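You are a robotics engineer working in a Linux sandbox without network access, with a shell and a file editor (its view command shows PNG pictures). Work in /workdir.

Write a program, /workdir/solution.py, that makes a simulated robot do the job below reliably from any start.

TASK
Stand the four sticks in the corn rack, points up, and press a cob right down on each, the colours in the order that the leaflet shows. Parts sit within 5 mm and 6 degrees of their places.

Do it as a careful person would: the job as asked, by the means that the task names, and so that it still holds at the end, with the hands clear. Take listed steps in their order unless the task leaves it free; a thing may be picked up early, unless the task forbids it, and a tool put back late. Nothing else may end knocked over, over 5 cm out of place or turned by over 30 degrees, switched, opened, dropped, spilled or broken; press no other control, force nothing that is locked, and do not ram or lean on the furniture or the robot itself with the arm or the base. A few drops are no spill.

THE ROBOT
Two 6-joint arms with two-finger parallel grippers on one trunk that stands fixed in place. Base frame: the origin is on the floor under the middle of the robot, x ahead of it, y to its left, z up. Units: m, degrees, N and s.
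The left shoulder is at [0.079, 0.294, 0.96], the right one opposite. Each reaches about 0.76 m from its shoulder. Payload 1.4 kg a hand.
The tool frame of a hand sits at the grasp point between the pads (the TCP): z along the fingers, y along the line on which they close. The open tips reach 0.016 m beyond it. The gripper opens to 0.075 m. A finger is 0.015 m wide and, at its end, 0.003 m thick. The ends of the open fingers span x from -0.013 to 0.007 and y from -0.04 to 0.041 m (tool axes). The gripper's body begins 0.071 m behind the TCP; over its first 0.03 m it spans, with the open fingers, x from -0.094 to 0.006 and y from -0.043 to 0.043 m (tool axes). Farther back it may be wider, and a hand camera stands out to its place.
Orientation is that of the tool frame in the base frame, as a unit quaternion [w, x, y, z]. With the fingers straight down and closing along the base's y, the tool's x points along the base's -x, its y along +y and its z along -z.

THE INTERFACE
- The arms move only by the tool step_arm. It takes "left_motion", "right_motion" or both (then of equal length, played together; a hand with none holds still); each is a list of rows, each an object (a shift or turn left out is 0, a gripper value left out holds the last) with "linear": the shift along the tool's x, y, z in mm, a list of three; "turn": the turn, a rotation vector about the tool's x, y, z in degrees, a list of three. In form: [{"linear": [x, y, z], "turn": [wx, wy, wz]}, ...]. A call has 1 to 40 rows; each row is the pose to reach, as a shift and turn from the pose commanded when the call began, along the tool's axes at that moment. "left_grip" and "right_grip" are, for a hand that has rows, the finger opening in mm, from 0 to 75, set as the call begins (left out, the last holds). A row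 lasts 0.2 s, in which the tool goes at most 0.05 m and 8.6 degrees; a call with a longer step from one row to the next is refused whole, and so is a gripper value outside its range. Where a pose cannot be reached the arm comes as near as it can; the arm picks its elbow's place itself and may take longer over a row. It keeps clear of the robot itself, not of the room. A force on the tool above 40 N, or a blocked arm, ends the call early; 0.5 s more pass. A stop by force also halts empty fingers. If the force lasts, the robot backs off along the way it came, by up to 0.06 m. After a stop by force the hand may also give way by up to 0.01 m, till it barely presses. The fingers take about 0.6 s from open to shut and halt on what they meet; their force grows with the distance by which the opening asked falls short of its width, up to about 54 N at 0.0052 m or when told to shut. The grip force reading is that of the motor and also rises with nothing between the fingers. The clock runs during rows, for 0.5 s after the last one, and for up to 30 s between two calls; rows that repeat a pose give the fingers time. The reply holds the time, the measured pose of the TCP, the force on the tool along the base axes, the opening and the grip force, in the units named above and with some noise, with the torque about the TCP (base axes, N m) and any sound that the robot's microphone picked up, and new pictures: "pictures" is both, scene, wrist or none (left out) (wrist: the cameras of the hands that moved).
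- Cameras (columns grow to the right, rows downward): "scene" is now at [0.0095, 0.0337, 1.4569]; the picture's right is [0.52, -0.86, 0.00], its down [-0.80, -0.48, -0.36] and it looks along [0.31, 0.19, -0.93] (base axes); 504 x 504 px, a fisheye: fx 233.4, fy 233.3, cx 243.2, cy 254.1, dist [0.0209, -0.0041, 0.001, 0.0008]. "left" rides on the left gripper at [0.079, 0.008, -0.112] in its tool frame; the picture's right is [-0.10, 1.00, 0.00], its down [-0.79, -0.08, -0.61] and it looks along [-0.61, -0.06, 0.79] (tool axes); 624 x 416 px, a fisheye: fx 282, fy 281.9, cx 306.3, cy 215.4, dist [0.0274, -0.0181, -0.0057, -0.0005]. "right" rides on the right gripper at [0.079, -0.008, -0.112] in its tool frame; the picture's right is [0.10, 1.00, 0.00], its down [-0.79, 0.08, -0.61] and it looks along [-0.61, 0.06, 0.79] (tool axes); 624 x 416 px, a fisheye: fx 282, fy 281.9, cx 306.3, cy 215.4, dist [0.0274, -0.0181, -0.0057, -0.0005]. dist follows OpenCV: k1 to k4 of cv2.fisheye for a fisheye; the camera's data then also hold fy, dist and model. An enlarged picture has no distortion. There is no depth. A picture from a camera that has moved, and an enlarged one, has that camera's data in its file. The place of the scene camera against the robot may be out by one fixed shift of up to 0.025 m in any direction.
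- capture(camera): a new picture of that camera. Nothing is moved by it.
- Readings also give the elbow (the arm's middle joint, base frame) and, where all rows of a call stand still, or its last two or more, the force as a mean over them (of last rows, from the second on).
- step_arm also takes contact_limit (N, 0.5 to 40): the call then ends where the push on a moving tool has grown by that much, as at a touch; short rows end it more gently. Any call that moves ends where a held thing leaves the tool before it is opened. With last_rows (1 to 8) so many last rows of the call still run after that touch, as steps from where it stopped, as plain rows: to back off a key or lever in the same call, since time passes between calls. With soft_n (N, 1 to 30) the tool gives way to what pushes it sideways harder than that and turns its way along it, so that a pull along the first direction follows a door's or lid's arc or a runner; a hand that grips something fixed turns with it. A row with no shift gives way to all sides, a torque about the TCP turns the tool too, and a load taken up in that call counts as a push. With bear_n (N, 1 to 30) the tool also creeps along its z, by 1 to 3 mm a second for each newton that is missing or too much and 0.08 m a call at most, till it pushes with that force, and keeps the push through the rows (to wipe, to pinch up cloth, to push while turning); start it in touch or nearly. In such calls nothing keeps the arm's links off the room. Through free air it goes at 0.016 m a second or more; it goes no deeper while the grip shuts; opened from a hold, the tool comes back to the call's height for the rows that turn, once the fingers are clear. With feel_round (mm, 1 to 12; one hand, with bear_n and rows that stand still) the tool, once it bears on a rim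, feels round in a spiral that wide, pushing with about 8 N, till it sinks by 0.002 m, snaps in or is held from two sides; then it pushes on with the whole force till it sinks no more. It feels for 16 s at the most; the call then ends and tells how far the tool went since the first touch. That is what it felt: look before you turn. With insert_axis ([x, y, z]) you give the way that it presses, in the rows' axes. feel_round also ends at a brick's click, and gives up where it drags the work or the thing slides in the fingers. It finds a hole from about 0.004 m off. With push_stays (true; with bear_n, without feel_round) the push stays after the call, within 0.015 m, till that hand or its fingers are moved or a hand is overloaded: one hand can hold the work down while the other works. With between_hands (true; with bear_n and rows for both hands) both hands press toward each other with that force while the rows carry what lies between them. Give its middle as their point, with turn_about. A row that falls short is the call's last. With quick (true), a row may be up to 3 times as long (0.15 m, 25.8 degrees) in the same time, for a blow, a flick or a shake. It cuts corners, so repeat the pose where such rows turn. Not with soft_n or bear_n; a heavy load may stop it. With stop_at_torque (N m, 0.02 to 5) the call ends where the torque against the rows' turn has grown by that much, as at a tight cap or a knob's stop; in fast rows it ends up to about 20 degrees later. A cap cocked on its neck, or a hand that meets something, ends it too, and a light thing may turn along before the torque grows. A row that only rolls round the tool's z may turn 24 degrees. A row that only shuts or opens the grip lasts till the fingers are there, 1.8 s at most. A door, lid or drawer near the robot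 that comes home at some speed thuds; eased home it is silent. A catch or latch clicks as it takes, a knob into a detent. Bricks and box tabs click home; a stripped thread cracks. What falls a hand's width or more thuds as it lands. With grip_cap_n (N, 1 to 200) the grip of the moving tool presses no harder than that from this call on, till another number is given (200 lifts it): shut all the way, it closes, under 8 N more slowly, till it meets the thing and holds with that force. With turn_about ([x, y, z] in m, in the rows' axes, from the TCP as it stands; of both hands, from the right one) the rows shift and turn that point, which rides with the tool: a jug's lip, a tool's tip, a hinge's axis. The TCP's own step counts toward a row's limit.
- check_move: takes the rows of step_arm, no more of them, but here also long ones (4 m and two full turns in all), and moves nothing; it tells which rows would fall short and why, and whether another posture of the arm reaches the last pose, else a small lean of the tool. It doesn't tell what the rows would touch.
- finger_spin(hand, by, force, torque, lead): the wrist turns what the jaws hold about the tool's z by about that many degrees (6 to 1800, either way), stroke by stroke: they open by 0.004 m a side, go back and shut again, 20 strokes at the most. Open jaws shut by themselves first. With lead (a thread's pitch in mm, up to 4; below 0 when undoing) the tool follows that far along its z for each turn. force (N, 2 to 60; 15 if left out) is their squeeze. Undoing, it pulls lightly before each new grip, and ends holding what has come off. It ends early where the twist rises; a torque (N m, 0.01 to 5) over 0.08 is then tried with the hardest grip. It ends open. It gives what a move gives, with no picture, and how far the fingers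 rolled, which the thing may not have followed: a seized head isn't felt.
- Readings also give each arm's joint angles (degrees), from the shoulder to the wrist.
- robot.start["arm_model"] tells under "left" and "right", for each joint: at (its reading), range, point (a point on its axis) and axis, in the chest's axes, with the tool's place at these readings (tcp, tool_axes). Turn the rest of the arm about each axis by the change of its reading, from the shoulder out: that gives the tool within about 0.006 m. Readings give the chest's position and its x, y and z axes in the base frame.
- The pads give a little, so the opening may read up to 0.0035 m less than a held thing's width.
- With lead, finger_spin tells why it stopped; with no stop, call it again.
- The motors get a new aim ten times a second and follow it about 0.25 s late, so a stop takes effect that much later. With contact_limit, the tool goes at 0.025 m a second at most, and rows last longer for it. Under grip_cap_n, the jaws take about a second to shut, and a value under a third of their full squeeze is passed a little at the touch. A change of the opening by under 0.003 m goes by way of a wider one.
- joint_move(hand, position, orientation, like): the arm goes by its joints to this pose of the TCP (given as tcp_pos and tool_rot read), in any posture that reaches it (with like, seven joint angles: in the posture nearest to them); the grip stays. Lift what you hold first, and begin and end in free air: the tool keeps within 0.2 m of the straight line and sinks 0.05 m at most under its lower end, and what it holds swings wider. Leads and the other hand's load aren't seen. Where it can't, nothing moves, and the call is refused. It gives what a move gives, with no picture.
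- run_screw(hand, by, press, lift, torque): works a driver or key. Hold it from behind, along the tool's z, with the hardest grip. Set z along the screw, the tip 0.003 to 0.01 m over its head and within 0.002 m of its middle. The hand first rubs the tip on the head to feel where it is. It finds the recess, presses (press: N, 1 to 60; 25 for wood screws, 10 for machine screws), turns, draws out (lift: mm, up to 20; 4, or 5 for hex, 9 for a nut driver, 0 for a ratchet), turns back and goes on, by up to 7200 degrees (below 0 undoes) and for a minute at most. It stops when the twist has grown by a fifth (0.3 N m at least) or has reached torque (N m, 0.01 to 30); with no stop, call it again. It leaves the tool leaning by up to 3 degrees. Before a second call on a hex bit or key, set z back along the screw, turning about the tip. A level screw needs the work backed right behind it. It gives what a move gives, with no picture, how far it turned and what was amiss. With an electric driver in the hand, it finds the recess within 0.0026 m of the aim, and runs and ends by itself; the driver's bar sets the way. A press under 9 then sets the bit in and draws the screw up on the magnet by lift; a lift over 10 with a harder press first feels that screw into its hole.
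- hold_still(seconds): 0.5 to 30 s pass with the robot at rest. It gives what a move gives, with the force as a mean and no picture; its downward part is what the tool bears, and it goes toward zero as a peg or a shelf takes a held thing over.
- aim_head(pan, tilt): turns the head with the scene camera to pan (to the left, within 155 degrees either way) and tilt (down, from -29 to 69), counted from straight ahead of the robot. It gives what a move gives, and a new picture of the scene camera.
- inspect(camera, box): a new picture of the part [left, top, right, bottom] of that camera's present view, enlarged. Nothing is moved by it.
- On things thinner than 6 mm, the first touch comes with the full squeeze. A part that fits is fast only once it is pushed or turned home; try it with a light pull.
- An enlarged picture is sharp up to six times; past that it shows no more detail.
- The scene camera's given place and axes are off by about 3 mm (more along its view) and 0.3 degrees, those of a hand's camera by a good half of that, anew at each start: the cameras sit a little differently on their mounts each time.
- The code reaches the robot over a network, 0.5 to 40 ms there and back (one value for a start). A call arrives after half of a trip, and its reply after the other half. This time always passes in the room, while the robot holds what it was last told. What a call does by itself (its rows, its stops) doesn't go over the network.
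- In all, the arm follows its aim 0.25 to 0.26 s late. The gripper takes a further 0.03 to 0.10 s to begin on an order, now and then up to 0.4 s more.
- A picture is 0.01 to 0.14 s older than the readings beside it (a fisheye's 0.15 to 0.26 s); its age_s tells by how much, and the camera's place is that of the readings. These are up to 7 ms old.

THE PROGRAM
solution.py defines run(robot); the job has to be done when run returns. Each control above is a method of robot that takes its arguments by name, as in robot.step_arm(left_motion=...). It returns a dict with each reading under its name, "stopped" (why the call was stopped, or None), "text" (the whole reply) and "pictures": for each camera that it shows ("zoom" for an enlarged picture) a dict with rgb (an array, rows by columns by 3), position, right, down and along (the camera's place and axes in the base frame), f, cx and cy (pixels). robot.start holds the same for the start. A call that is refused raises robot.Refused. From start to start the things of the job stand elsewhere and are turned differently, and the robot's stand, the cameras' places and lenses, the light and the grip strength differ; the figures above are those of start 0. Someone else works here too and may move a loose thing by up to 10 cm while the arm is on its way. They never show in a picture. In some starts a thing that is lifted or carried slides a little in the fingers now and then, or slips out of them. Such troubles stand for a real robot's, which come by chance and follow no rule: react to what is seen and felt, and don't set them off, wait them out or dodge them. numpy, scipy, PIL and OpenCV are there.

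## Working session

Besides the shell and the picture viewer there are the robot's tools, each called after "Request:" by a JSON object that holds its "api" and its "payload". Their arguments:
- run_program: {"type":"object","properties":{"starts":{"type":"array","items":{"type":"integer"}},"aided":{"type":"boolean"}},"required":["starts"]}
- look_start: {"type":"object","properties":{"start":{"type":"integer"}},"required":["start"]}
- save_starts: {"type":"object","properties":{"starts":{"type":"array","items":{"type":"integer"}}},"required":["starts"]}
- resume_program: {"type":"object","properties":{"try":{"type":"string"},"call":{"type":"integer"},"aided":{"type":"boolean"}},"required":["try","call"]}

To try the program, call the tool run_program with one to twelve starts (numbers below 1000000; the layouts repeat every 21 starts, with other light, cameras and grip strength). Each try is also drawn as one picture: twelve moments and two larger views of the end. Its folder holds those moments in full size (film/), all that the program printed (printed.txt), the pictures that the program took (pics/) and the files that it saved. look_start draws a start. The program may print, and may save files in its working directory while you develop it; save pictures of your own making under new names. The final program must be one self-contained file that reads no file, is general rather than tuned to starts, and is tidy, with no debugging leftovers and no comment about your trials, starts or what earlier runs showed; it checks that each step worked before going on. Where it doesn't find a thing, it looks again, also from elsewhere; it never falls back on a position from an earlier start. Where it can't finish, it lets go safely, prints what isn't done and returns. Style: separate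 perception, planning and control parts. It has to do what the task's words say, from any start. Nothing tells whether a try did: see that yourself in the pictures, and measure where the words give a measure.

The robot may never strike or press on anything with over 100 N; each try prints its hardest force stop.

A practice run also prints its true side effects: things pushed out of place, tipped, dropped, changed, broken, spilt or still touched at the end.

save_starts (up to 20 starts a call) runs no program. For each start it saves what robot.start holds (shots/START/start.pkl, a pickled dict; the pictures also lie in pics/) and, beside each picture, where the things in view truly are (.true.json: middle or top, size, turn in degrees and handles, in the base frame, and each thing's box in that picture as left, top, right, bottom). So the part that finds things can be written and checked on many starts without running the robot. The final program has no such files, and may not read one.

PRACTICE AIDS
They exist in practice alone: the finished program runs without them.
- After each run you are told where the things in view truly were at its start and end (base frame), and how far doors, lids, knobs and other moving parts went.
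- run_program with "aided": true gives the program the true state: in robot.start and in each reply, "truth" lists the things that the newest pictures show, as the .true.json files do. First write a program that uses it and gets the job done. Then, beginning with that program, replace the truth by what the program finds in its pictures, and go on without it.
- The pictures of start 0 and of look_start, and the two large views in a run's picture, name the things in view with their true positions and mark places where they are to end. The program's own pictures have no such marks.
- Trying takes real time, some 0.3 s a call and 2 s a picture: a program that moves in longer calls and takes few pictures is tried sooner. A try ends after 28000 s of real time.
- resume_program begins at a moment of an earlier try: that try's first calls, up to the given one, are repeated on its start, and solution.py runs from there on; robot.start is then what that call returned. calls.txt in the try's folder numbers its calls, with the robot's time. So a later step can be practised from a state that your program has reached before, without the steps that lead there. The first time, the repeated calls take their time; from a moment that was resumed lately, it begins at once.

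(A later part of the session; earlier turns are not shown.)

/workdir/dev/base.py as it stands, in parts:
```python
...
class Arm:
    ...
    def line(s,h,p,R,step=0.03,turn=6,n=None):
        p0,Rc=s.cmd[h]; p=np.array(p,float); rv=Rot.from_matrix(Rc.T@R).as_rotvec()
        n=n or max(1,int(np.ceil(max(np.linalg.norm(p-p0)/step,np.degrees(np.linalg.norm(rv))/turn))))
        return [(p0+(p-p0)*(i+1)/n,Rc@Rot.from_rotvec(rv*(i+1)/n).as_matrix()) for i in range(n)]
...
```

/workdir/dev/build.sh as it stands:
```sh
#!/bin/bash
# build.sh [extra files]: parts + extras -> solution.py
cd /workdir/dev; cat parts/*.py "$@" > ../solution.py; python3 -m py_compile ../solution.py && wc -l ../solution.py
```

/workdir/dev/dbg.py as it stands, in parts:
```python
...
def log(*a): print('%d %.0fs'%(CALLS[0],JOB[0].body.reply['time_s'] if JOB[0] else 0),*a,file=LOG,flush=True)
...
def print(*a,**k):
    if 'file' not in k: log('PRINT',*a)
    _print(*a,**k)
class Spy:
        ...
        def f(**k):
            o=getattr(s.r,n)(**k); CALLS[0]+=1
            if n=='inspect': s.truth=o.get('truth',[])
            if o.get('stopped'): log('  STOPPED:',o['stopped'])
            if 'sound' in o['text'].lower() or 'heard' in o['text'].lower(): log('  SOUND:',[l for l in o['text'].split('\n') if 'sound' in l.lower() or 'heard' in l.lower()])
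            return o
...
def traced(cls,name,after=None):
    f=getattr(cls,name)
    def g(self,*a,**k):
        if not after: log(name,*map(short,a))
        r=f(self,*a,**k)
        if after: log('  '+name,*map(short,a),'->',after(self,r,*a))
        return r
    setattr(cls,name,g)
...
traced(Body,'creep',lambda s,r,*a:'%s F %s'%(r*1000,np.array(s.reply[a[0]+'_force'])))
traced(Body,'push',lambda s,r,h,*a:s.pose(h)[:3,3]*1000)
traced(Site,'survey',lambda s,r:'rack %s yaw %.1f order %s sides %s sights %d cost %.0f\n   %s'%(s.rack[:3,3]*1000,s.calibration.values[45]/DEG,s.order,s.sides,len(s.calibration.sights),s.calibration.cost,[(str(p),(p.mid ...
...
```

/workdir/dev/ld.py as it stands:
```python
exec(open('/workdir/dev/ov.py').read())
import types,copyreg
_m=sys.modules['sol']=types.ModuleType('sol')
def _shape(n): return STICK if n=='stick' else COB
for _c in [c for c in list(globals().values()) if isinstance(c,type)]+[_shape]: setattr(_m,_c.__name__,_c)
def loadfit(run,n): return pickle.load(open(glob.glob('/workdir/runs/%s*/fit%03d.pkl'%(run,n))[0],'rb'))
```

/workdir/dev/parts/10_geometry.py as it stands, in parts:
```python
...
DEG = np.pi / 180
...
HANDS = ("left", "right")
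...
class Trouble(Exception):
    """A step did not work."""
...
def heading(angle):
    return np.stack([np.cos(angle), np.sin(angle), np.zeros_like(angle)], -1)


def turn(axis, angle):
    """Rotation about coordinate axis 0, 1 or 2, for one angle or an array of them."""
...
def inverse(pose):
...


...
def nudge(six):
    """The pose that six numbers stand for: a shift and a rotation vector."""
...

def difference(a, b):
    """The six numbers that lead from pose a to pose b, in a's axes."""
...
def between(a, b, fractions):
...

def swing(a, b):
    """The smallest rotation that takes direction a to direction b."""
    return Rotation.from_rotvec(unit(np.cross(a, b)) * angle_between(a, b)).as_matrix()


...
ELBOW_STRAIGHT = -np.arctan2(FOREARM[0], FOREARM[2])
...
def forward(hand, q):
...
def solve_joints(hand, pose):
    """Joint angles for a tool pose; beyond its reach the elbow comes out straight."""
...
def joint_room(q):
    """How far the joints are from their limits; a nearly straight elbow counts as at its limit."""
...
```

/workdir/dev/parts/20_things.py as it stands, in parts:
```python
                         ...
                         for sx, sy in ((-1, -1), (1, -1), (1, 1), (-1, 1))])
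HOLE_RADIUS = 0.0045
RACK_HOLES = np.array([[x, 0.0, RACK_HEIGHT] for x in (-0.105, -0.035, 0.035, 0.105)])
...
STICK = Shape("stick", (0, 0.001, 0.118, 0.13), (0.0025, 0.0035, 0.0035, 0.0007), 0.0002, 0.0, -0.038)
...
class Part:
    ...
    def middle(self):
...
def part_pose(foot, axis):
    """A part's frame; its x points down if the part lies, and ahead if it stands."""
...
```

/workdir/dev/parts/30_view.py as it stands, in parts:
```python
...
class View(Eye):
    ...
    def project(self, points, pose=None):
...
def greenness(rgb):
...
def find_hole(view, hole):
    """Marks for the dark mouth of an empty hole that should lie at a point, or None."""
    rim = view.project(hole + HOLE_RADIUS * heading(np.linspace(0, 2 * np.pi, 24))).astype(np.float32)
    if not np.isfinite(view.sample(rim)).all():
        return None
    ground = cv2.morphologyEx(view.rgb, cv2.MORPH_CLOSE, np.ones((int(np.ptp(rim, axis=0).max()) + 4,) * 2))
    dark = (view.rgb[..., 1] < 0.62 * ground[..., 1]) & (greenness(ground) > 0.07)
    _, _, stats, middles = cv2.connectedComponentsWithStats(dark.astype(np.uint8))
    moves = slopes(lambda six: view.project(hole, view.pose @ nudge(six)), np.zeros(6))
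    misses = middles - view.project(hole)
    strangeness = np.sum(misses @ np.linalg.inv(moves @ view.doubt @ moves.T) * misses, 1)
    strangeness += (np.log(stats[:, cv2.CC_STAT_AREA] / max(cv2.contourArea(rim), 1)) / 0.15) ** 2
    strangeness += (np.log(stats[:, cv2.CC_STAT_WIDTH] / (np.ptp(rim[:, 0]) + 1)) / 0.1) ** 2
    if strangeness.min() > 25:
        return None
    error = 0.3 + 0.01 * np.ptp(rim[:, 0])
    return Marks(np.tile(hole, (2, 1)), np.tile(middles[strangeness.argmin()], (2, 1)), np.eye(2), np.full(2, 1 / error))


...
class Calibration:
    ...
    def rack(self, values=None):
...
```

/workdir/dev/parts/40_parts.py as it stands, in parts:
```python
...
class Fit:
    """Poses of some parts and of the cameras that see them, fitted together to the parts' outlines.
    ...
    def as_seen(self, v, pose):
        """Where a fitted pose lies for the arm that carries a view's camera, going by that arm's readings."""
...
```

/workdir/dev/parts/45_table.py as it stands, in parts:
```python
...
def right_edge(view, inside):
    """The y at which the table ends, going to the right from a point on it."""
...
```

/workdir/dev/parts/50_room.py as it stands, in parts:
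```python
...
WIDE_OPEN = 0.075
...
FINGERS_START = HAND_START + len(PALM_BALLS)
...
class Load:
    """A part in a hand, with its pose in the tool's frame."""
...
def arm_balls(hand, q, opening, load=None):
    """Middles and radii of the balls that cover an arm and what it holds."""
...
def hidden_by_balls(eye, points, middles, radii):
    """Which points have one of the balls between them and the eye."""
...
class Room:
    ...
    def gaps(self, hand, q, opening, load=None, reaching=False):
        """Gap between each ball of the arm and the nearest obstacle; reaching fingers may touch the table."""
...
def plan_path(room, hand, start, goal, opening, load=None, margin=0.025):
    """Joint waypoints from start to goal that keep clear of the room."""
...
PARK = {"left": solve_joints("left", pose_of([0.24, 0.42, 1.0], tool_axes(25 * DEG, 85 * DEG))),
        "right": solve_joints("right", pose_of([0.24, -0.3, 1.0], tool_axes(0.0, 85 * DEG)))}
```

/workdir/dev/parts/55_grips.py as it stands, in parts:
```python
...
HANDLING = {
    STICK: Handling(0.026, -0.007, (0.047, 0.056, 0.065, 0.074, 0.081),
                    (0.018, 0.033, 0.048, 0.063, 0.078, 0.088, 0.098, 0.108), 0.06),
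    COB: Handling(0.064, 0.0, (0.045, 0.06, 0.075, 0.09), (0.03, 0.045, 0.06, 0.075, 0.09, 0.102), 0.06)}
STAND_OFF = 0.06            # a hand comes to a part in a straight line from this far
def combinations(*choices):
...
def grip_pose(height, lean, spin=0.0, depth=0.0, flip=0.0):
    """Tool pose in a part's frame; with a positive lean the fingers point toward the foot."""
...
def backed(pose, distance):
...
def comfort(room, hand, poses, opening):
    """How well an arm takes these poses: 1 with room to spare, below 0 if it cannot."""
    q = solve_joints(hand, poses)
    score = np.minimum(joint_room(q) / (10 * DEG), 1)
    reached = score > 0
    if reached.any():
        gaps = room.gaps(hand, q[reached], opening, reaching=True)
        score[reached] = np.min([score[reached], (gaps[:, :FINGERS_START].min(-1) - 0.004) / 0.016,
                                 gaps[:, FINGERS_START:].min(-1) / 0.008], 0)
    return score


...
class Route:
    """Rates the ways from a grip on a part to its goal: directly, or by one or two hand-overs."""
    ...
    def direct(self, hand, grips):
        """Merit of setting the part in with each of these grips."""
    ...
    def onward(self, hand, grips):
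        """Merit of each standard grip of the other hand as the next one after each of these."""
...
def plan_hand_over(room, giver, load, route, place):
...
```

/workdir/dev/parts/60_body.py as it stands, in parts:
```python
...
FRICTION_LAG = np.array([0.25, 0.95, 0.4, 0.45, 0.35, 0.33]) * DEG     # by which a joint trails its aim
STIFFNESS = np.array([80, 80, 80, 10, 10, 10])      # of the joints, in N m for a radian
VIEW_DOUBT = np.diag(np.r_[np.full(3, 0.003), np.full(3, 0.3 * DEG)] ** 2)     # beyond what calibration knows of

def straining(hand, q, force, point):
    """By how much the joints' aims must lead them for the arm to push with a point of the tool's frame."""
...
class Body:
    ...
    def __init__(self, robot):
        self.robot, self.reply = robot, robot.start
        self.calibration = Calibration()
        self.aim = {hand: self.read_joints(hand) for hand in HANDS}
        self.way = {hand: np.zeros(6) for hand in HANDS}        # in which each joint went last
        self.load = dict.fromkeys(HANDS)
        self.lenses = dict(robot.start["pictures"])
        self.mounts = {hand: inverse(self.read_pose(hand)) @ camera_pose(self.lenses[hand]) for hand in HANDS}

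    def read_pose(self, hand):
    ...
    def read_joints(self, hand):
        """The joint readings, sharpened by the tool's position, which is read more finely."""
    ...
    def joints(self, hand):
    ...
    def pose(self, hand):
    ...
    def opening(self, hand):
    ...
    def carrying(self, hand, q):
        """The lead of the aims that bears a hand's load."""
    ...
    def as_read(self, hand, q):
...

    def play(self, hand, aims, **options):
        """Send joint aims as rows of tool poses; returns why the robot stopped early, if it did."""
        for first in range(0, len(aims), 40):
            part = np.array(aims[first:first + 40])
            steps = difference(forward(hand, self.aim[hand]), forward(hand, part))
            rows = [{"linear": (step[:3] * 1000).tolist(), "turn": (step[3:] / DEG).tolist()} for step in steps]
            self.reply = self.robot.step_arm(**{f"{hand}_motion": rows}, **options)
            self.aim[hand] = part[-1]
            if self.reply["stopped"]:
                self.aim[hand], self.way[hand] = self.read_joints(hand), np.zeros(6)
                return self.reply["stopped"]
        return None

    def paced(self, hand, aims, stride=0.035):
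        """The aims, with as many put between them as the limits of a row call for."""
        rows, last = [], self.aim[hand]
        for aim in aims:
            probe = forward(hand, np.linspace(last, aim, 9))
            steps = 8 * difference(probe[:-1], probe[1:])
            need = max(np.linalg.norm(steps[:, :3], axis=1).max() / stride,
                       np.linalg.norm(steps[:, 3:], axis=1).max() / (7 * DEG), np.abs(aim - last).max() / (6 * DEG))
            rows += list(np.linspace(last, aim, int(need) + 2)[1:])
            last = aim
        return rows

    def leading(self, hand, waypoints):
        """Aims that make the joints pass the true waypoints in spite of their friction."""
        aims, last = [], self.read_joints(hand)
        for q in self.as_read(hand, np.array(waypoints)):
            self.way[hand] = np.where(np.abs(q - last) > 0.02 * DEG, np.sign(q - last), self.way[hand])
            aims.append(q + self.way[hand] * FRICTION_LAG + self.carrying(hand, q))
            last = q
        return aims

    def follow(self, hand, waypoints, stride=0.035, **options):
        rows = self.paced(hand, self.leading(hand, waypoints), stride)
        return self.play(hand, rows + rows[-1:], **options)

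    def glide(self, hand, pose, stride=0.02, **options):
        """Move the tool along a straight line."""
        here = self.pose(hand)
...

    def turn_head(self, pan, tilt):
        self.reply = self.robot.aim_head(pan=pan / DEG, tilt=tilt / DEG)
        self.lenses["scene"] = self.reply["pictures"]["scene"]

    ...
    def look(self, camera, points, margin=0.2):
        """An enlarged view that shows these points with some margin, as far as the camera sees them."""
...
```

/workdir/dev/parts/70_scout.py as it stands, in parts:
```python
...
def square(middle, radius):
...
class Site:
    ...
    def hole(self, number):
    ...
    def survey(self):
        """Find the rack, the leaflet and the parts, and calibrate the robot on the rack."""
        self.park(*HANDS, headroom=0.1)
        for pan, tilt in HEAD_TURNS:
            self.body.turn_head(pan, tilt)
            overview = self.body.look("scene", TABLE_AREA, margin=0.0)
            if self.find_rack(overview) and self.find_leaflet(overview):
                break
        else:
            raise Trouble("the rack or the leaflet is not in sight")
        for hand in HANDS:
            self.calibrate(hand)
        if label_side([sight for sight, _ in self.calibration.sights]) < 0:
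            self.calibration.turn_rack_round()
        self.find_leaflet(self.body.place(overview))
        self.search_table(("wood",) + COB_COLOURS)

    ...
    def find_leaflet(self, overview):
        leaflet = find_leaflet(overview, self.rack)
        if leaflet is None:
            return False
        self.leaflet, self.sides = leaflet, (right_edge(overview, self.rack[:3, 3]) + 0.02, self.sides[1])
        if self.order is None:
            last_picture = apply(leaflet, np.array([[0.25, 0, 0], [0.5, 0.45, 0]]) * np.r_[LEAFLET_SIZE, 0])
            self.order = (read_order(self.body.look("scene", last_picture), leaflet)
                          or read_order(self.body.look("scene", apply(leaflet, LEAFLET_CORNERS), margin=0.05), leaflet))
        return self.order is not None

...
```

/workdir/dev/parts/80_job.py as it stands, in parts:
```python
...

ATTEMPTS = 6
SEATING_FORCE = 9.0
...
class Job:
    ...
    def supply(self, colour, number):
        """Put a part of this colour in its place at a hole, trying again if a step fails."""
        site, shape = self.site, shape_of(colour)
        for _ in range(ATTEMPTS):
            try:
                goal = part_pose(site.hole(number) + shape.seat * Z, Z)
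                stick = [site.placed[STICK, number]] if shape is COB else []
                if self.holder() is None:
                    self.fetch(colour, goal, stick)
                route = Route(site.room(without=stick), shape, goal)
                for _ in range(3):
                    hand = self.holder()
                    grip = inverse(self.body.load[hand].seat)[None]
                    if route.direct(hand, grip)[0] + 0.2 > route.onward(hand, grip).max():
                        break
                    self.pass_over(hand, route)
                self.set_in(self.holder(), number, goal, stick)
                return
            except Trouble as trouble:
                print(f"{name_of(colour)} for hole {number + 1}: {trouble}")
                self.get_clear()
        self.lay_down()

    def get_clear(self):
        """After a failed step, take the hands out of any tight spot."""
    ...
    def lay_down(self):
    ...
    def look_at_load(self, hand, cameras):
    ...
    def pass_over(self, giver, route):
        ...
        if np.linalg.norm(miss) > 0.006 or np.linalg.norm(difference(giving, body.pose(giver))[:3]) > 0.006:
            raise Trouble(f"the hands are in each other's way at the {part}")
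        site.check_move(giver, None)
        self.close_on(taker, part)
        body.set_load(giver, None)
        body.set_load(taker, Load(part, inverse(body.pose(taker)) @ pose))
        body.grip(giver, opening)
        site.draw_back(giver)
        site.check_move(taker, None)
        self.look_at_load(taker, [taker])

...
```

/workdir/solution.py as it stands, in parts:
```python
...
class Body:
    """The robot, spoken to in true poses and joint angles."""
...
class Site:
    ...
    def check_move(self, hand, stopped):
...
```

View /workdir/pics/m1.png

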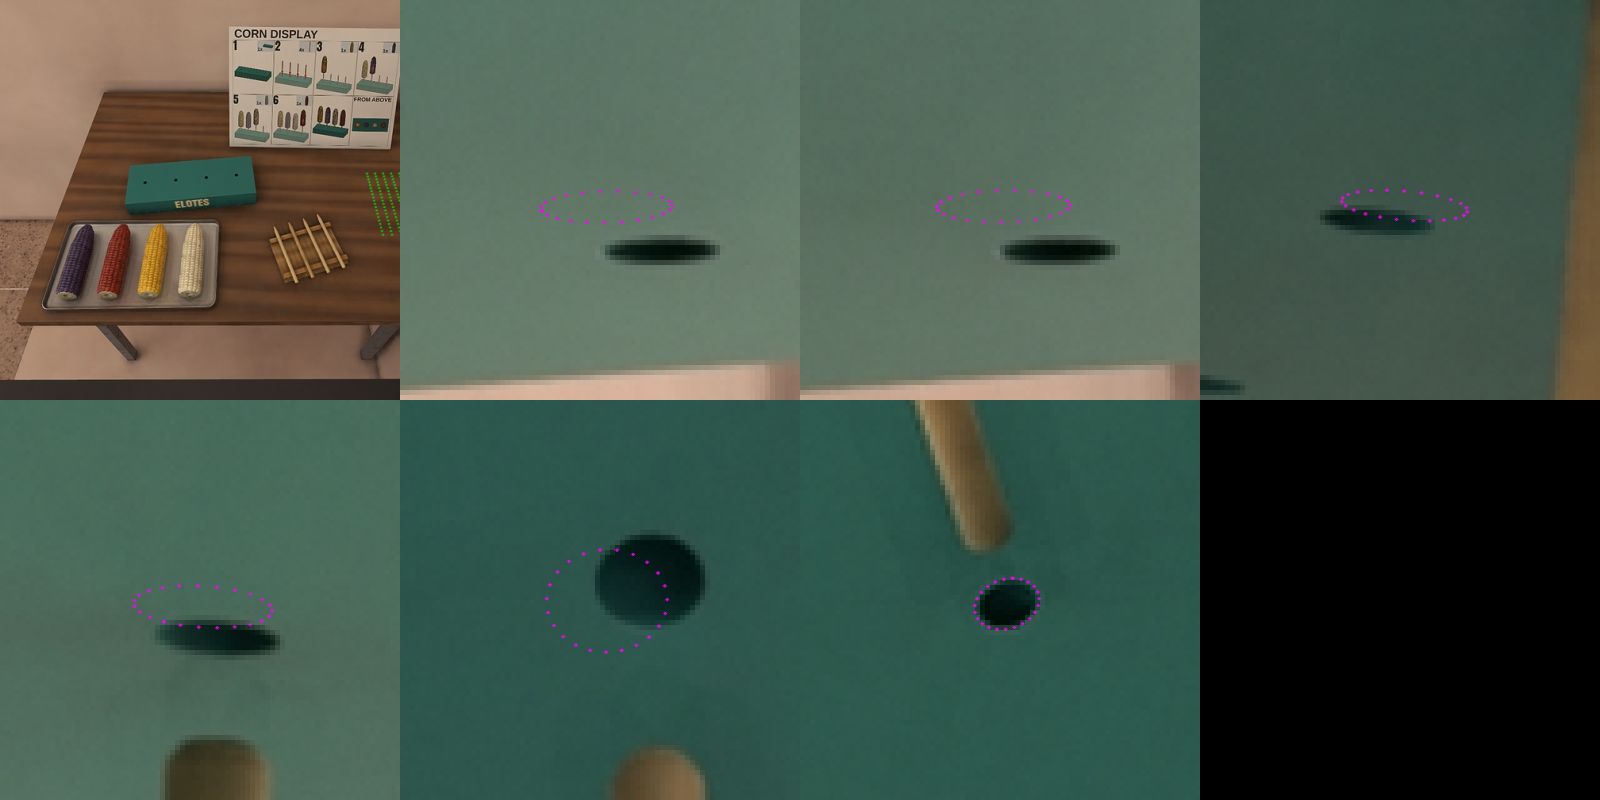

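```bash
cd /workdir/dev; python3 - <<'E'
import re
p='parts/20_things.py'; s=open(p).read(); s=s.replace("HOLE_RADIUS = 0.0045","HOLE_RADIUS = 0.004"); open(p,'w').write(s)
p='parts/30_view.py'; s=open(p).read()
s=s.replace("""    dark = (view.rgb[..., 1] < 0.62 * ground[..., 1]) & (greenness(ground) > 0.07)
""","""    dark = (view.rgb[..., 0] < 0.6 * ground[..., 0]) & (greenness(ground) > 0.015)
""")
s=s.replace("max(cv2.contourArea(rim), 1)) / 0.15) ** 2","max(cv2.contourArea(rim), 1)) / 0.12) ** 2")
open(p,'w').write(s)

p='parts/60_body.py'; s=open(p).read()
a=s.index("    def play(self"); b=s.index("    def turn_head")
s=s[:a]+'''    def play(self, hand, aims, **options):
        """Send the tool through these poses; returns why the robot stopped early, if it did."""
        poses = [self.aim[hand]]
        for aim in aims:
            poses += list(spaced(poses[-1], aim, 0.045, 8 * DEG))
        for first in range(1, len(poses), 40):
            steps = difference(poses[first - 1], np.array(poses[first:first + 40]))
            rows = [{"linear": (step[:3] * 1000).tolist(), "turn": (step[3:] / DEG).tolist()} for step in steps]
            self.reply = self.robot.step_arm(**{f"{hand}_motion": rows}, **options)
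            if self.reply["stopped"]:
                self.aim[hand], self.way[hand] = forward(hand, self.read_joints(hand)), np.zeros(6)
                return self.reply["stopped"]
        self.aim[hand] = poses[-1]
        return None

    def lead(self, hand, q):
        """By how much the joints' aims lead them, for their friction and for the load."""
        return self.way[hand] * FRICTION_LAG + self.carrying(hand, q)

    def leading(self, hand, path):
        """Aims that make the joints pass these true angles."""
        aims, last = [], self.read_joints(hand)
        for q in self.as_read(hand, np.array(path)):
            self.way[hand] = np.where(np.abs(q - last) > 0.02 * DEG, np.sign(q - last), self.way[hand])
            aims.append(forward(hand, q + self.lead(hand, q)))
            last = q
        return aims

    def follow(self, hand, waypoints, stride=0.035):
        """Move the joints evenly from one waypoint to the next."""
        path = [self.joints(hand)]
        for q in waypoints:
            probe = forward(hand, np.linspace(path[-1], q, 9))
            steps, leg = 8 * difference(probe[:-1], probe[1:]), np.abs(q - path[-1])
            count = max(np.linalg.norm(steps[:, :3], axis=1).max() / stride,
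                        np.linalg.norm(steps[:, 3:], axis=1).max() / (7 * DEG), leg.max() / (6 * DEG))
            path += list(np.linspace(path[-1], q, int(count) + 2)[1:])
        stopped = self.play(hand, self.leading(hand, path[1:] + path[-1:]))
        if not stopped and leg[:3].min() > 3 * DEG:
            # The pose commanded is never told, but after a long move it shows in the readings.
            q = self.read_joints(hand)
            self.aim[hand] = between(self.aim[hand], forward(hand, q + self.lead(hand, q)), [0.4])[0]
        return stopped

    def glide(self, hand, pose, stride=0.02):
        """Move the tool along a straight line."""
        return self.play(hand, self.leading(hand, solve_joints(hand, spaced(self.pose(hand), pose, stride, 5 * DEG))))

    def creep(self, hand, pose, tolerance, rounds=8):
        """Work the tool to a pose in small steps, against the friction; returns the shift that is still missing."""
        for _ in range(rounds):
            miss = difference(self.pose(hand), pose)
            if np.linalg.norm(miss[:3]) < tolerance and np.linalg.norm(miss[3:]) < 0.8 * DEG:
                break
            aim = self.aim[hand] @ nudge(0.8 * miss)
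            if np.linalg.norm(difference(self.read_pose(hand), aim)[:3]) > LONGEST_LEAD or self.play(hand, [aim]):
                break
        return pose[:3, 3] - self.pose(hand)[:3, 3]

    def lean(self, hand, lead):
        """The aim that leads the joints, as they stand, by these angles."""
        q = self.read_joints(hand)
        return forward(hand, q + lead)

    def push(self, hand, force, point):
        """Push with a point of the tool's frame for a moment, and ease off again."""
        aim = self.lean(hand, straining(hand, self.read_joints(hand), force, point))
        self.play(hand, list(spaced(self.aim[hand], aim, 0.01, 3 * DEG)) + [aim] * 2)
        self.relax(hand)

    def relax(self, hand):
        self.play(hand, spaced(self.aim[hand], self.lean(hand, 0.0), 0.02, 5 * DEG))
        self.way[hand] = np.zeros(6)

    def set_load(self, hand, load):
        """Note what a hand holds now, and let its aim make up for the change of weight."""
        q = self.read_joints(hand)
        before = self.carrying(hand, q)
        self.load[hand] = load
        change = self.carrying(hand, q) - before
        if change.any():
            self.play(hand, [self.aim[hand] @ inverse(forward(hand, q)) @ forward(hand, q + change)])

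    def grip(self, hand, opening):
        if abs(self.opening(hand) - opening) > 0.002:
            self.play(hand, [self.aim[hand]], **{f"{hand}_grip": 1000 * opening})

'''+s[b:]
s=s.replace("self.aim = {hand: self.read_joints(hand) for hand in HANDS}","self.aim = {hand: forward(hand, self.read_joints(hand)) for hand in HANDS}     # the poses commanded")
s=s.replace("VIEW_DOUBT =","LONGEST_LEAD = 0.04         # of the pose commanded over the tool\nVIEW_DOUBT =")
open(p,'w').write(s)

p='parts/10_geometry.py'; s=open(p).read()
s=s.replace('''def swing(a, b):''','''def spaced(a, b, stride, angle):
    """Poses on the straight way from a to b, in even steps of less than this shift and turn."""
    step = difference(a, b)
    count = int(max(np.linalg.norm(step[:3]) / stride, np.linalg.norm(step[3:]) / angle)) + 1
    return between(a, b, np.arange(1, count + 1) / count)


def swing(a, b):''')
open(p,'w').write(s)

p='parts/55_grips.py'; s=open(p).read()
s=s.replace("""    score = np.minimum(joint_room(q) / (10 * DEG), 1)
""","""    score = np.minimum(np.minimum(joint_room(q) / (10 * DEG), (q[..., 2] - ELBOW_STRAIGHT) / (40 * DEG)), 1)
""")
open(p,'w').write(s)

p='parts/70_scout.py'; s=open(p).read()
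s=s.replace("""        self.leaflet, self.sides = leaflet, (right_edge(overview, self.rack[:3, 3]) + 0.02, self.sides[1])
""","""        self.leaflet = leaflet
""")
s=s.replace("""            raise Trouble("the rack or the leaflet is not in sight")
""","""            raise Trouble("the rack or the leaflet is not in sight")
        beside = self.body.look("scene", square(np.array([self.rack[0, 3], -0.5, self.rack[2, 3]]), 0.22))
        self.sides = (right_edge(beside, self.rack[:3, 3]) + 0.02, self.sides[1])
""")
open(p,'w').write(s)
E
cat > t2.py <<'E'
exec(open('ld.py').read())
job,c=pickle.load(open('/workdir/runs/017_start7/state_wood1.pkl','rb'))
for n in (6,7,8,18,19,21,22):
    views,guesses,anchors,J,room=loadfit('017',n); hole=job.site.hole(0 if n<10 else 1)
    for view in views:
        rim = view.project(hole + HOLE_RADIUS * heading(np.linspace(0, 2 * np.pi, 24))).astype(np.float32)
        ground = cv2.morphologyEx(view.rgb, cv2.MORPH_CLOSE, np.ones((int(np.ptp(rim, axis=0).max()) + 4,) * 2))
        dark = (view.rgb[..., 0] < 0.6 * ground[..., 0]) & (greenness(ground) > 0.015)
        _, _, stats, middles = cv2.connectedComponentsWithStats(dark.astype(np.uint8))
        m=find_hole(view,hole)
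        if m is None: print(n,view.camera,None); continue
        b=np.linalg.norm(middles-m.pixels[0],axis=1).argmin()
        print(n,view.camera,m.pixels[0]-view.project(hole),'area %.2f width %.2f'%(stats[b,4]/cv2.contourArea(rim),stats[b,2]/(np.ptp(rim[:,0])+1)))
E
python3 t2.py
```

```text
6 left [ 8.77 -4.59] area 1.04 width 0.98
6 right [11.08  8.86] area 0.84 width 0.86
7 left [ 5.03 -1.76] area 1.02 width 0.96
7 right [10.96  9.03] area 0.83 width 0.85
7 scene [0.   0.01] area 1.05 width 0.96
8 left [ 1.96 -3.08] area 1.04 width 0.94
8 right [3.14 6.2 ] area 0.91 width 0.90
8 scene [-0.09 -0.04] area 1.04 width 0.97
18 right [4.57 9.67] area 0.94 width 0.95
18 left [-5.48  3.21] area 0.86 width 0.86
19 right [-0.32 16.91] area 0.86 width 0.93
19 left [-5.25  3.6 ] area 0.79 width 0.89
21 right None
21 left None
21 scene None
22 right None
22 left None
22 scene None
```

```bash
cd /workdir/dev; python3 - <<'E'
p='parts/80_job.py'; s=open(p).read()
s=s.replace("ATTEMPTS = 6","ATTEMPTS = 2")
s=s.replace("""        self.lay_down()

    def get_clear""","""        raise Trouble("gave up")

    def get_clear""")
s=s.replace("""        site.check_move(taker, None)
        self.look_at_load(taker, [taker])""","""        site.check_move(taker, None)
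        self.look_at_load(taker, [taker, giver])""")
open(p,'w').write(s)
p='dbg.py'; s=open(p).read()
s=s.replace("traced(Body,'push'","""_follow=Body.follow
def follow(self,hand,way,*a,**k):
    r=_follow(self,hand,way,*a,**k); q=self.read_joints(hand)
    if VERBOSE: log('   follow',hand,len(way),'miss',(forward(hand,way[-1])[:3,3]-self.pose(hand)[:3,3])*1000,'aim-est',(self.aim[hand][:3,3]-forward(hand,q+self.lead(hand,q))[:3,3])*1000,'q',q/DEG)
    return r
Body.follow=follow; VERBOSE=True
traced(Body,'push'""")
open(p,'w').write(s)
E
./build.sh dbg.py; python3 -c "import ast;ast.parse(open('/workdir/solution.py').read())"
```

```text
2178 ../solution.py
```

Request:
{"api": "run_program", "payload": {"starts": [7], "aided": true}}

```text
start 7: the program crashed; ended at 296 s after 210 calls; force stops 0; side effects: corn stick1 is still touched; picture: runs/018_start7/film.png
truly, at the start (base frame, m): corn rack middle [0.582, 0.124, 0.762], turned -84.0 degrees; corn stick middle [0.408, -0.084, 0.759], turned -72.0 degrees; corn stick middle [0.419, -0.116, 0.759], turned -72.0 degrees; corn stick middle [0.429, -0.149, 0.759], turned -72.0 degrees; corn stick middle [0.439, -0.181, 0.759], turned -72.0 degrees; yellow corn cob middle [0.396, 0.182, 0.765], turned -89.0 degrees; purple corn cob middle [0.394, 0.336, 0.765], turned -89.0 degrees; white corn cob middle [0.397, 0.105, 0.765], turned -89.0 degrees; red corn cob middle [0.395, 0.259, 0.765], turned -89.0 degrees; cob tray middle [0.395, 0.221, 0.747], turned -89.0 degrees; stick rest middle [0.421, -0.133, 0.748], turned -72.0 degrees
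truly, at the end (base frame, m): corn rack middle [0.582, 0.124, 0.762], turned -84.0 degrees; corn stick middle [0.571, 0.228, 0.812], turned -45.0 degrees; corn stick middle [0.377, 0.009, 0.857], turned 42.0 degrees; corn stick middle [0.429, -0.149, 0.759], turned -72.0 degrees; corn stick middle [0.439, -0.181, 0.759], turned -72.0 degrees; yellow corn cob middle [0.396, 0.182, 0.765], turned -89.0 degrees; purple corn cob middle [0.394, 0.336, 0.765], turned -89.0 degrees; white corn cob middle [0.397, 0.105, 0.765], turned -89.0 degrees; red corn cob middle [0.395, 0.259, 0.765], turned -89.0 degrees; stick rest middle [0.421, -0.133, 0.748], turned -72.0 degrees; cob tray middle [0.395, 0.221, 0.747], turned -89.0 degrees; corn leaflet middle [0.809, -0.171, 0.873], turned -91.0 degrees
stick for hole 2: no free path for the right arm
stick for hole 2: no free path for the right arm
Traceback (most recent call last):
  File "solution.py", line 2176, in run
    try: _run(Spy(robot))
         ~~~~^^^^^^^^^^^^
  File "solution.py", line 2077, in run
    job.do()
    ~~~~~~^^
  File "solution.py", line 1829, in do
    self.supply("wood", number)
    ~~~~~~~~~~~^^^^^^^^^^^^^^^^
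  File "solution.py", line 2158, in supply
    _supply(self,colour,number)
    ~~~~~~~^^^^^^^^^^^^^^^^^^^^
  File "solution.py", line 2131, in g
    r=f(self,*a,**k)
  File "solution.py", line 1858, in supply
    raise Trouble("gave up")
sol.Trouble: gave up
```

```bash
cd /workdir/runs/018_start7; grep -v "fit0" log.txt | cut -c1-170 | sed -n '18,200p' | grep -v "^ " 
```

```text
51 94s    follow right 1 miss [ 4.6 -1.8 -2.2] aim-est [ 2.7 -1.1 -1.3] q [  0.6 -16.7  23.1  74.8  -1.1   4.1]
57 94s   survey -> rack [572.9 128.8 739.9] yaw -84.0 order ['yellow', 'purple', 'white', 'red'] sides (np.float64(-0.4150000000000001), 0.6) sights 15 cost 70
57 94s supply wood 0
58 94s   find wood -> [[402, -79, 755], [412, -112, 756], [423, -144, 755], [432, -177, 756]]
58 94s pick right stick .
59 126s    follow right 1 miss [-3.9  0.2  0.2] aim-est [-2.4  0.1  0.1] q [32.7 34.7  4.6 40.6 -3.1 18.4]
64 131s   creep right . . -> [ 1.  -0.7  0.8] F [-1.4 -2.   0.8]
66 133s   creep right . . -> [-0.3  1.3  0.4] F [-0.6 -0.7  0.9]
67 134s   close_on right stick -> 0.0058
70 136s pass_over right .
71 141s    follow right 1 miss [-1.2  0.4 -0.5] aim-est [-1.2  0.4 -0.5] q [ 35.   27.8  26.8 -24.4   3.2  21.8]
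72 145s    follow left 1 miss [ 2.4 -0.6  1.2] aim-est [ 1.4 -0.4  0.7] q [ -9.6  36.7   0.3  13.  -62.9   2.3]
78 150s   creep left . . -> [0.1 0.  0.8] F [-7.1  1.4  0.6]
83 154s   creep left . . -> [-0.5  0.4  1. ] F [1.5 0.3 0.8]
84 155s   close_on left stick -> 0.0053
90 160s set_in left 0 . .
91 165s    follow right 1 miss [-1.5 -0.7 -0.5] aim-est [-0.9 -0.5 -0.4] q [  0.3 -15.7  22.8  73.8  -1.1   3.6]
92 171s    follow left 2 miss [ 0.2  0.4 -3.7] aim-est [ 0.2  0.3 -2.2] q [  7.8  30.9  15.8 -14.6 -63.3  31.5]
94 177s    follow right 1 miss [-0.5  3.1  2.9] aim-est [-0.4  1.8  1.8] q [ 38.4  46.5  -4.5 -13.2  22.2 -11.7]
98 180s   take_aim left 0 . . -> offset [ 0.   0.  24.8] tilt 0.4 doubt 3.64 grip [ -0.3  -1.6 107.9] truth [0.569, 0.226, 0.875] tilt 1
107 188s   creep left . . -> [0.6 0.3 2.6] F [ 2.7  0.8 -0.9]
111 190s   take_aim left 0 . . -> offset [-2.  -1.2  9.8] tilt 0.4 doubt 0.38 grip [ -0.1  -1.7 107.8] truth [0.569, 0.228, 0.86] tilt 0
118 196s   creep left . . -> [ 0.2  0.5 -0.1] F [-3.5 -0.8 -1.1]
122 199s   take_aim left 0 . . -> offset [-0.5 -1.5  6.5] tilt 0.1 doubt 0.36 grip [ -0.1  -1.4 108. ] truth [0.57, 0.228, 0.856] tilt 0
126 203s   creep left . . -> [-0.4  0.1 -0.3] F [-1.5 -0.2  1. ]
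130 205s   take_aim left 0 . . -> offset [ 0.8 -0.7  6.7] tilt 0.2 doubt 0.36 grip [ -0.2  -0.8 107.8] truth [0.571, 0.228, 0.856] tilt 0
138 212s   creep left . . -> [ 0.5 -0.4  1.9] F [ 0.7 -1.  -0.7]
142 215s   creep left . . -> [ 0.9  0.2 -1. ] F [-1.3  0.  -0.5]
146 218s   creep left . . -> [-1.5 -0.2 -2.8] F [-2.8 -0.4  2.7]
150 221s   creep left . . -> [-1.3  0.3 -4.7] F [-0.3  0.6  4. ]
151 222s   enter left . -> False
155 225s   take_aim left 0 . . -> offset [-1.3  2.   6.5] tilt 0.3 doubt 0.37 grip [ -0.3  -1.4 107.8] truth [0.57, 0.231, 0.857] tilt 0
163 233s   creep left . . -> [-0.1 -0.4 -1. ] F [ 0.6 -0.1  0.8]
167 235s   take_aim left 0 . . -> offset [ 0.4 -0.8  7.8] tilt 0.1 doubt 0.37 grip [ -0.2  -1.6 107.9] truth [0.571, 0.228, 0.858] tilt 0
170 238s   creep left . . -> [-0.3  0.3 -0.1] F [0.6 0.  1.7]
171 239s   creep left . . -> [-0.6  0.7 -0.2] F [-0.8 -0.2  1.3]
175 242s   creep left . . -> [-0.7  0.8 -1.5] F [-2.7 -1.2  1.9]
177 243s   creep left . . -> [ 0.8  0.4 -0.2] F [-3.5 -1.7  1.1]
181 246s   creep left . . -> [ 0.  -0.2  3.2] F [-1.7  0.   0.1]
181 246s   enter left . -> True
185 250s   creep left . . -> [-0.3  0.1  1.4] F [ 0.9  0.4 -0.2]
187 253s   push left . . -> [563.2 231.1 854.8]
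188 254s   creep left . . -> [-0.4  0.5  0.2] F [-2.3 -0.9  0. ]
191 257s supply wood 1
192 261s    follow left 1 miss [-0.3 -2.6  1.3] aim-est [-0.3 -2.7  1.2] q [33.3 -6.8 16.2 73.  -2.5  7.9]
193 265s    follow right 1 miss [-1.3 -0.4 -1.8] aim-est [-0.8 -0.2 -1.2] q [  0.1 -15.7  22.5  74.1  -0.9   3.3]
194 265s   find wood -> [[412, -112, 756], [423, -144, 755], [433, -177, 756]]
194 265s pick left stick .
196 278s    follow left 1 miss [-2.9  2.4 -0. ] aim-est [-1.8  1.5 -0.1] q [-63.4  62.5 -38.8  59.9  17.   99. ]
200 283s   creep left . . -> [-1.7 -0.6  0. ] F [-1.8  1.6  2.4]
205 286s   creep left . . -> [0.  0.4 1.6] F [-1.6  1.7  0.5]
206 287s   close_on left stick -> 0.0058
209 290s pass_over left .
210 296s    follow left 1 miss [-0.5 -1.1 -0.7] aim-est [-0.3 -0.7 -0.4] q [-43.3  40.4 -17.   53.8  -2.5   5.6]
210 296s PRINT stick for hole 2: no free path for the right arm
210 296s get_clear
210 296s pass_over left .
210 296s PRINT stick for hole 2: no free path for the right arm
210 296s get_clear
210 296s Traceback (most recent call last):
sol.Trouble: gave up
```

```bash
cd /workdir/dev; cat > t1.py <<'E'
exec(open('ld.py').read())
job,c=pickle.load(open('/workdir/runs/018_start7/state_wood1.pkl','rb'))
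site=job.site
part=sorted([p for p in site.lying if p.shape is STICK],key=lambda p:-p.middle[1])[0]
goal=part_pose(site.hole(1)+STICK.seat*Z,Z)
route=Route(site.room(without=[part]),STICK,goal)
print({h:route.merits[h].max() for h in HANDS},{h:route.direct(h,route.grips).max() for h in HANDS})
room=site.room(without=[part])
handling = HANDLING[part.shape]
heights, leans, flips = combinations(handling.pick_heights, np.arange(-48, 37, 6) * DEG, (0, np.pi))
spins = np.array([0, -10, 10, -20, 20]) * DEG
grips = grip_pose(heights[:, None], leans[:, None], spins, handling.pick_depth, flips[:, None])
for hand in HANDS:
    s0 = np.minimum(comfort(room, hand, part.pose @ grips, handling.opening),comfort(room, hand, backed(part.pose @ grips, STAND_OFF), handling.opening))
    score = np.where(s0 > 0, s0 - 0.5 * np.abs(leans[:, None]) - 2 * np.abs(spins), -np.inf)
    usable = np.flatnonzero(score.max(1) > -np.inf)
    options = grips[usable, score[usable].argmax(1)]
    d=route.direct(hand, options); o=route.onward(hand, options)
    merit = score[usable].max(1) + np.maximum(d,o.max(1))
    for k in np.argsort(-merit)[:4]:
        u=usable[k]; g=route.grips[o[k].argmax()]; print(hand,heights[u],leans[u]/DEG,flips[u],'s0',s0[u],'d %.2f o %.2f'%(d[k],o[k].max()),'next',g[2,3],np.arcsin(-g[2,2])/DEG,'merit %.2f'%merit[k])
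    u=np.flatnonzero((heights==0.047)&(np.abs(leans)<0.2)&(flips==0))
    for k in u:
        q=solve_joints(hand,part.pose@grips[k,0]); g=room.gaps(hand,q,handling.opening,reaching=True); print('   ',q/DEG,g[:FINGERS_START].min(),g[FINGERS_START:].min(),s0[k,0])
views,guesses,anchors,J,room2=loadfit('018',max(int(f[-7:-4]) for f in glob.glob('/workdir/runs/018*/fit*.pkl')))
seat=inverse(forward('left',J['left'][0]))@guesses[0].part.pose; load=Load(guesses[0].part,seat)
place=np.array([np.clip(part.pose[0, 3] + 0.04, 0.42, 0.52), 0.0, site.rack[2, 3] + 0.17])
q,grip=plan_hand_over(room,'left',load,route,place); print(q/DEG)
qt=solve_joints('right',backed(forward('left',q)@seat@grip,STAND_OFF)); print(qt/DEG)
r=replace(room,other_arm=arm_balls('left',q,0.005,load)); print(r.gaps('right',qt,WIDE_OPEN)*1000); print(r.gaps('right',PARK['right'],WIDE_OPEN)*1000)
E
python3 t1.py
```

```text
{'left': np.float64(0.988), 'right': np.float64(0.988)} {'left': np.float64(0.988), 'right': np.float64(0.988)}
left 0.047 -12.0 3.141592653589793 s0 [ 0.83  0.98 -0.9   1.   -1.29] d -inf o 0.46 next 0.078 28.0 merit 1.19
left 0.047 -18.0 3.141592653589793 s0 [ 0.88  0.96 -0.9   1.   -1.18] d -inf o 0.46 next 0.078 28.0 merit 1.18
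left 0.056 -18.0 3.141592653589793 s0 [ 0.88  0.97 -0.9   1.   -1.15] d -inf o 0.41 next 0.088 22.0 merit 1.13
left 0.056 -12.0 3.141592653589793 s0 [ 0.8   0.98 -0.9   1.   -1.27] d -inf o 0.41 next 0.088 22.0 merit 1.11
    [-48.88  84.82 -76.24  78.81   6.06 -66.59] 0.06985919081056777 0.014457556788789511 -0.9
    [-47.12  85.28 -76.24  80.71   0.54 -64.97] 0.06800392391472747 0.016843039303856555 -0.9
    [-45.46  85.95 -76.24  82.72  -4.83 -63.21] 0.06038897899477473 0.015865669663430726 -0.9
right 0.047 -6.0 0.0 s0 [0.98 1.   0.89 1.   0.52] d -inf o 0.25 next 0.108 16.0 merit 1.18
right 0.047 -18.0 0.0 s0 [0.99 1.   0.88 1.   0.51] d -inf o 0.33 next 0.098 28.0 merit 1.16
right 0.047 0.0 0.0 s0 [0.99 1.   0.88 1.   0.52] d -inf o 0.16 next 0.108 16.0 merit 1.15
right 0.047 -12.0 0.0 s0 [0.99 1.   0.88 1.   0.52] d -inf o 0.25 next 0.098 28.0 merit 1.13
    [27.9  41.48  9.03 33.   -1.15  9.99] 0.06949084893541166 0.007879553574993358 0.9849441968741697
    [27.47 46.49  0.4  42.52 -0.1   9.62] 0.06802811094227097 0.00788190350500998 0.9852379381262474
    [27.08 52.11 -8.92 52.15  0.87  9.19] 0.0623367747581635 0.007892602063005934 0.9865752578757417
[-49.95  26.36  48.52 -47.03  45.59 -96.03]
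[ 11.87  51.32 -21.55  72.86  46.77  85.25]
[ 91.78 104.62 109.51 138.35 149.06 159.77 171.38 169.71 158.6  101.27 101.27 101.4  101.4  102.7  103.37 102.41 107.73  95.47  90.28  92.72  82.5   76.72  75.93  68.39  61.31  56.77  52.39  45.01
  95.47  90.28  92.72  82.5   76.72  75.93  68.39  61.31  56.77  52.39  45.01]
[ 70.    70.    63.    75.    75.    75.    75.    75.    73.    63.   107.    63.   107.    75.    93.    73.44  34.74 137.81 149.5  149.5  140.23 149.5  149.5  142.39 147.5  134.37 146.5  130.42
  46.5   46.5   46.5   50.5   50.5   50.5   58.5   58.5   65.5   65.5   67.5 ]
```

```bash
cd /workdir/dev; cat > t1.py <<'E'
exec(open('ld.py').read())
job,c=pickle.load(open('/workdir/runs/018_start7/state_wood1.pkl','rb'))
site=job.site
part=sorted([p for p in site.lying if p.shape is STICK],key=lambda p:-p.middle[1])[0]
goal=part_pose(site.hole(1)+STICK.seat*Z,Z)
route=Route(site.room(without=[part]),STICK,goal)
room=site.room(without=[part])
views,guesses,anchors,J,room2=loadfit('018',max(int(f[-7:-4]) for f in glob.glob('/workdir/runs/018*/fit*.pkl')))
def hidden(view,part,points):
    h=np.zeros(len(points),bool)
    for hand in HANDS: h|=hidden_by_balls(view.eye,points,*arm_balls(hand,*J[hand]))
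    return h
fit=Fit(views,guesses,hidden)
seat=inverse(forward('left',J['left'][0]))@fit.as_seen(0,fit.part_pose(0)); load=Load(guesses[0].part,seat)
place=np.array([0.42, 0.0, site.rack[2, 3] + 0.17])
q,grip=plan_hand_over(room,'left',load,route,place); print(q/DEG)
qt=solve_joints('right',backed(forward('left',q)@seat@grip,STAND_OFF)); print(qt/DEG)
r=replace(room,other_arm=arm_balls('left',q,0.005,load)); print(r.gaps('right',qt,WIDE_OPEN)*1000)
t=time.time()
try: print(np.array(plan_path(r,'right',PARK['right'],qt,WIDE_OPEN))/DEG)
except Trouble as e: print(e)
print(time.time()-t)
E
python3 t1.py
```

```text
[-43.44  40.88 -17.51  56.7   -1.03   5.61]
[ 77.92  42.03  26.11  -3.47 -72.29 -72.06]
[161.58 213.95 176.38 126.31 122.27 128.16 123.24 120.68  85.24  60.76  45.8   67.65  56.86  13.34  44.6   52.01  64.4   69.77  49.14  29.9   69.54  54.41  39.29  68.39  54.86  56.77  52.39  45.01
  44.75  64.26  86.27  42.34  56.31  72.94  47.1   61.31  55.06  52.39  45.01]
no free path for the right arm
3.3056418895721436
```

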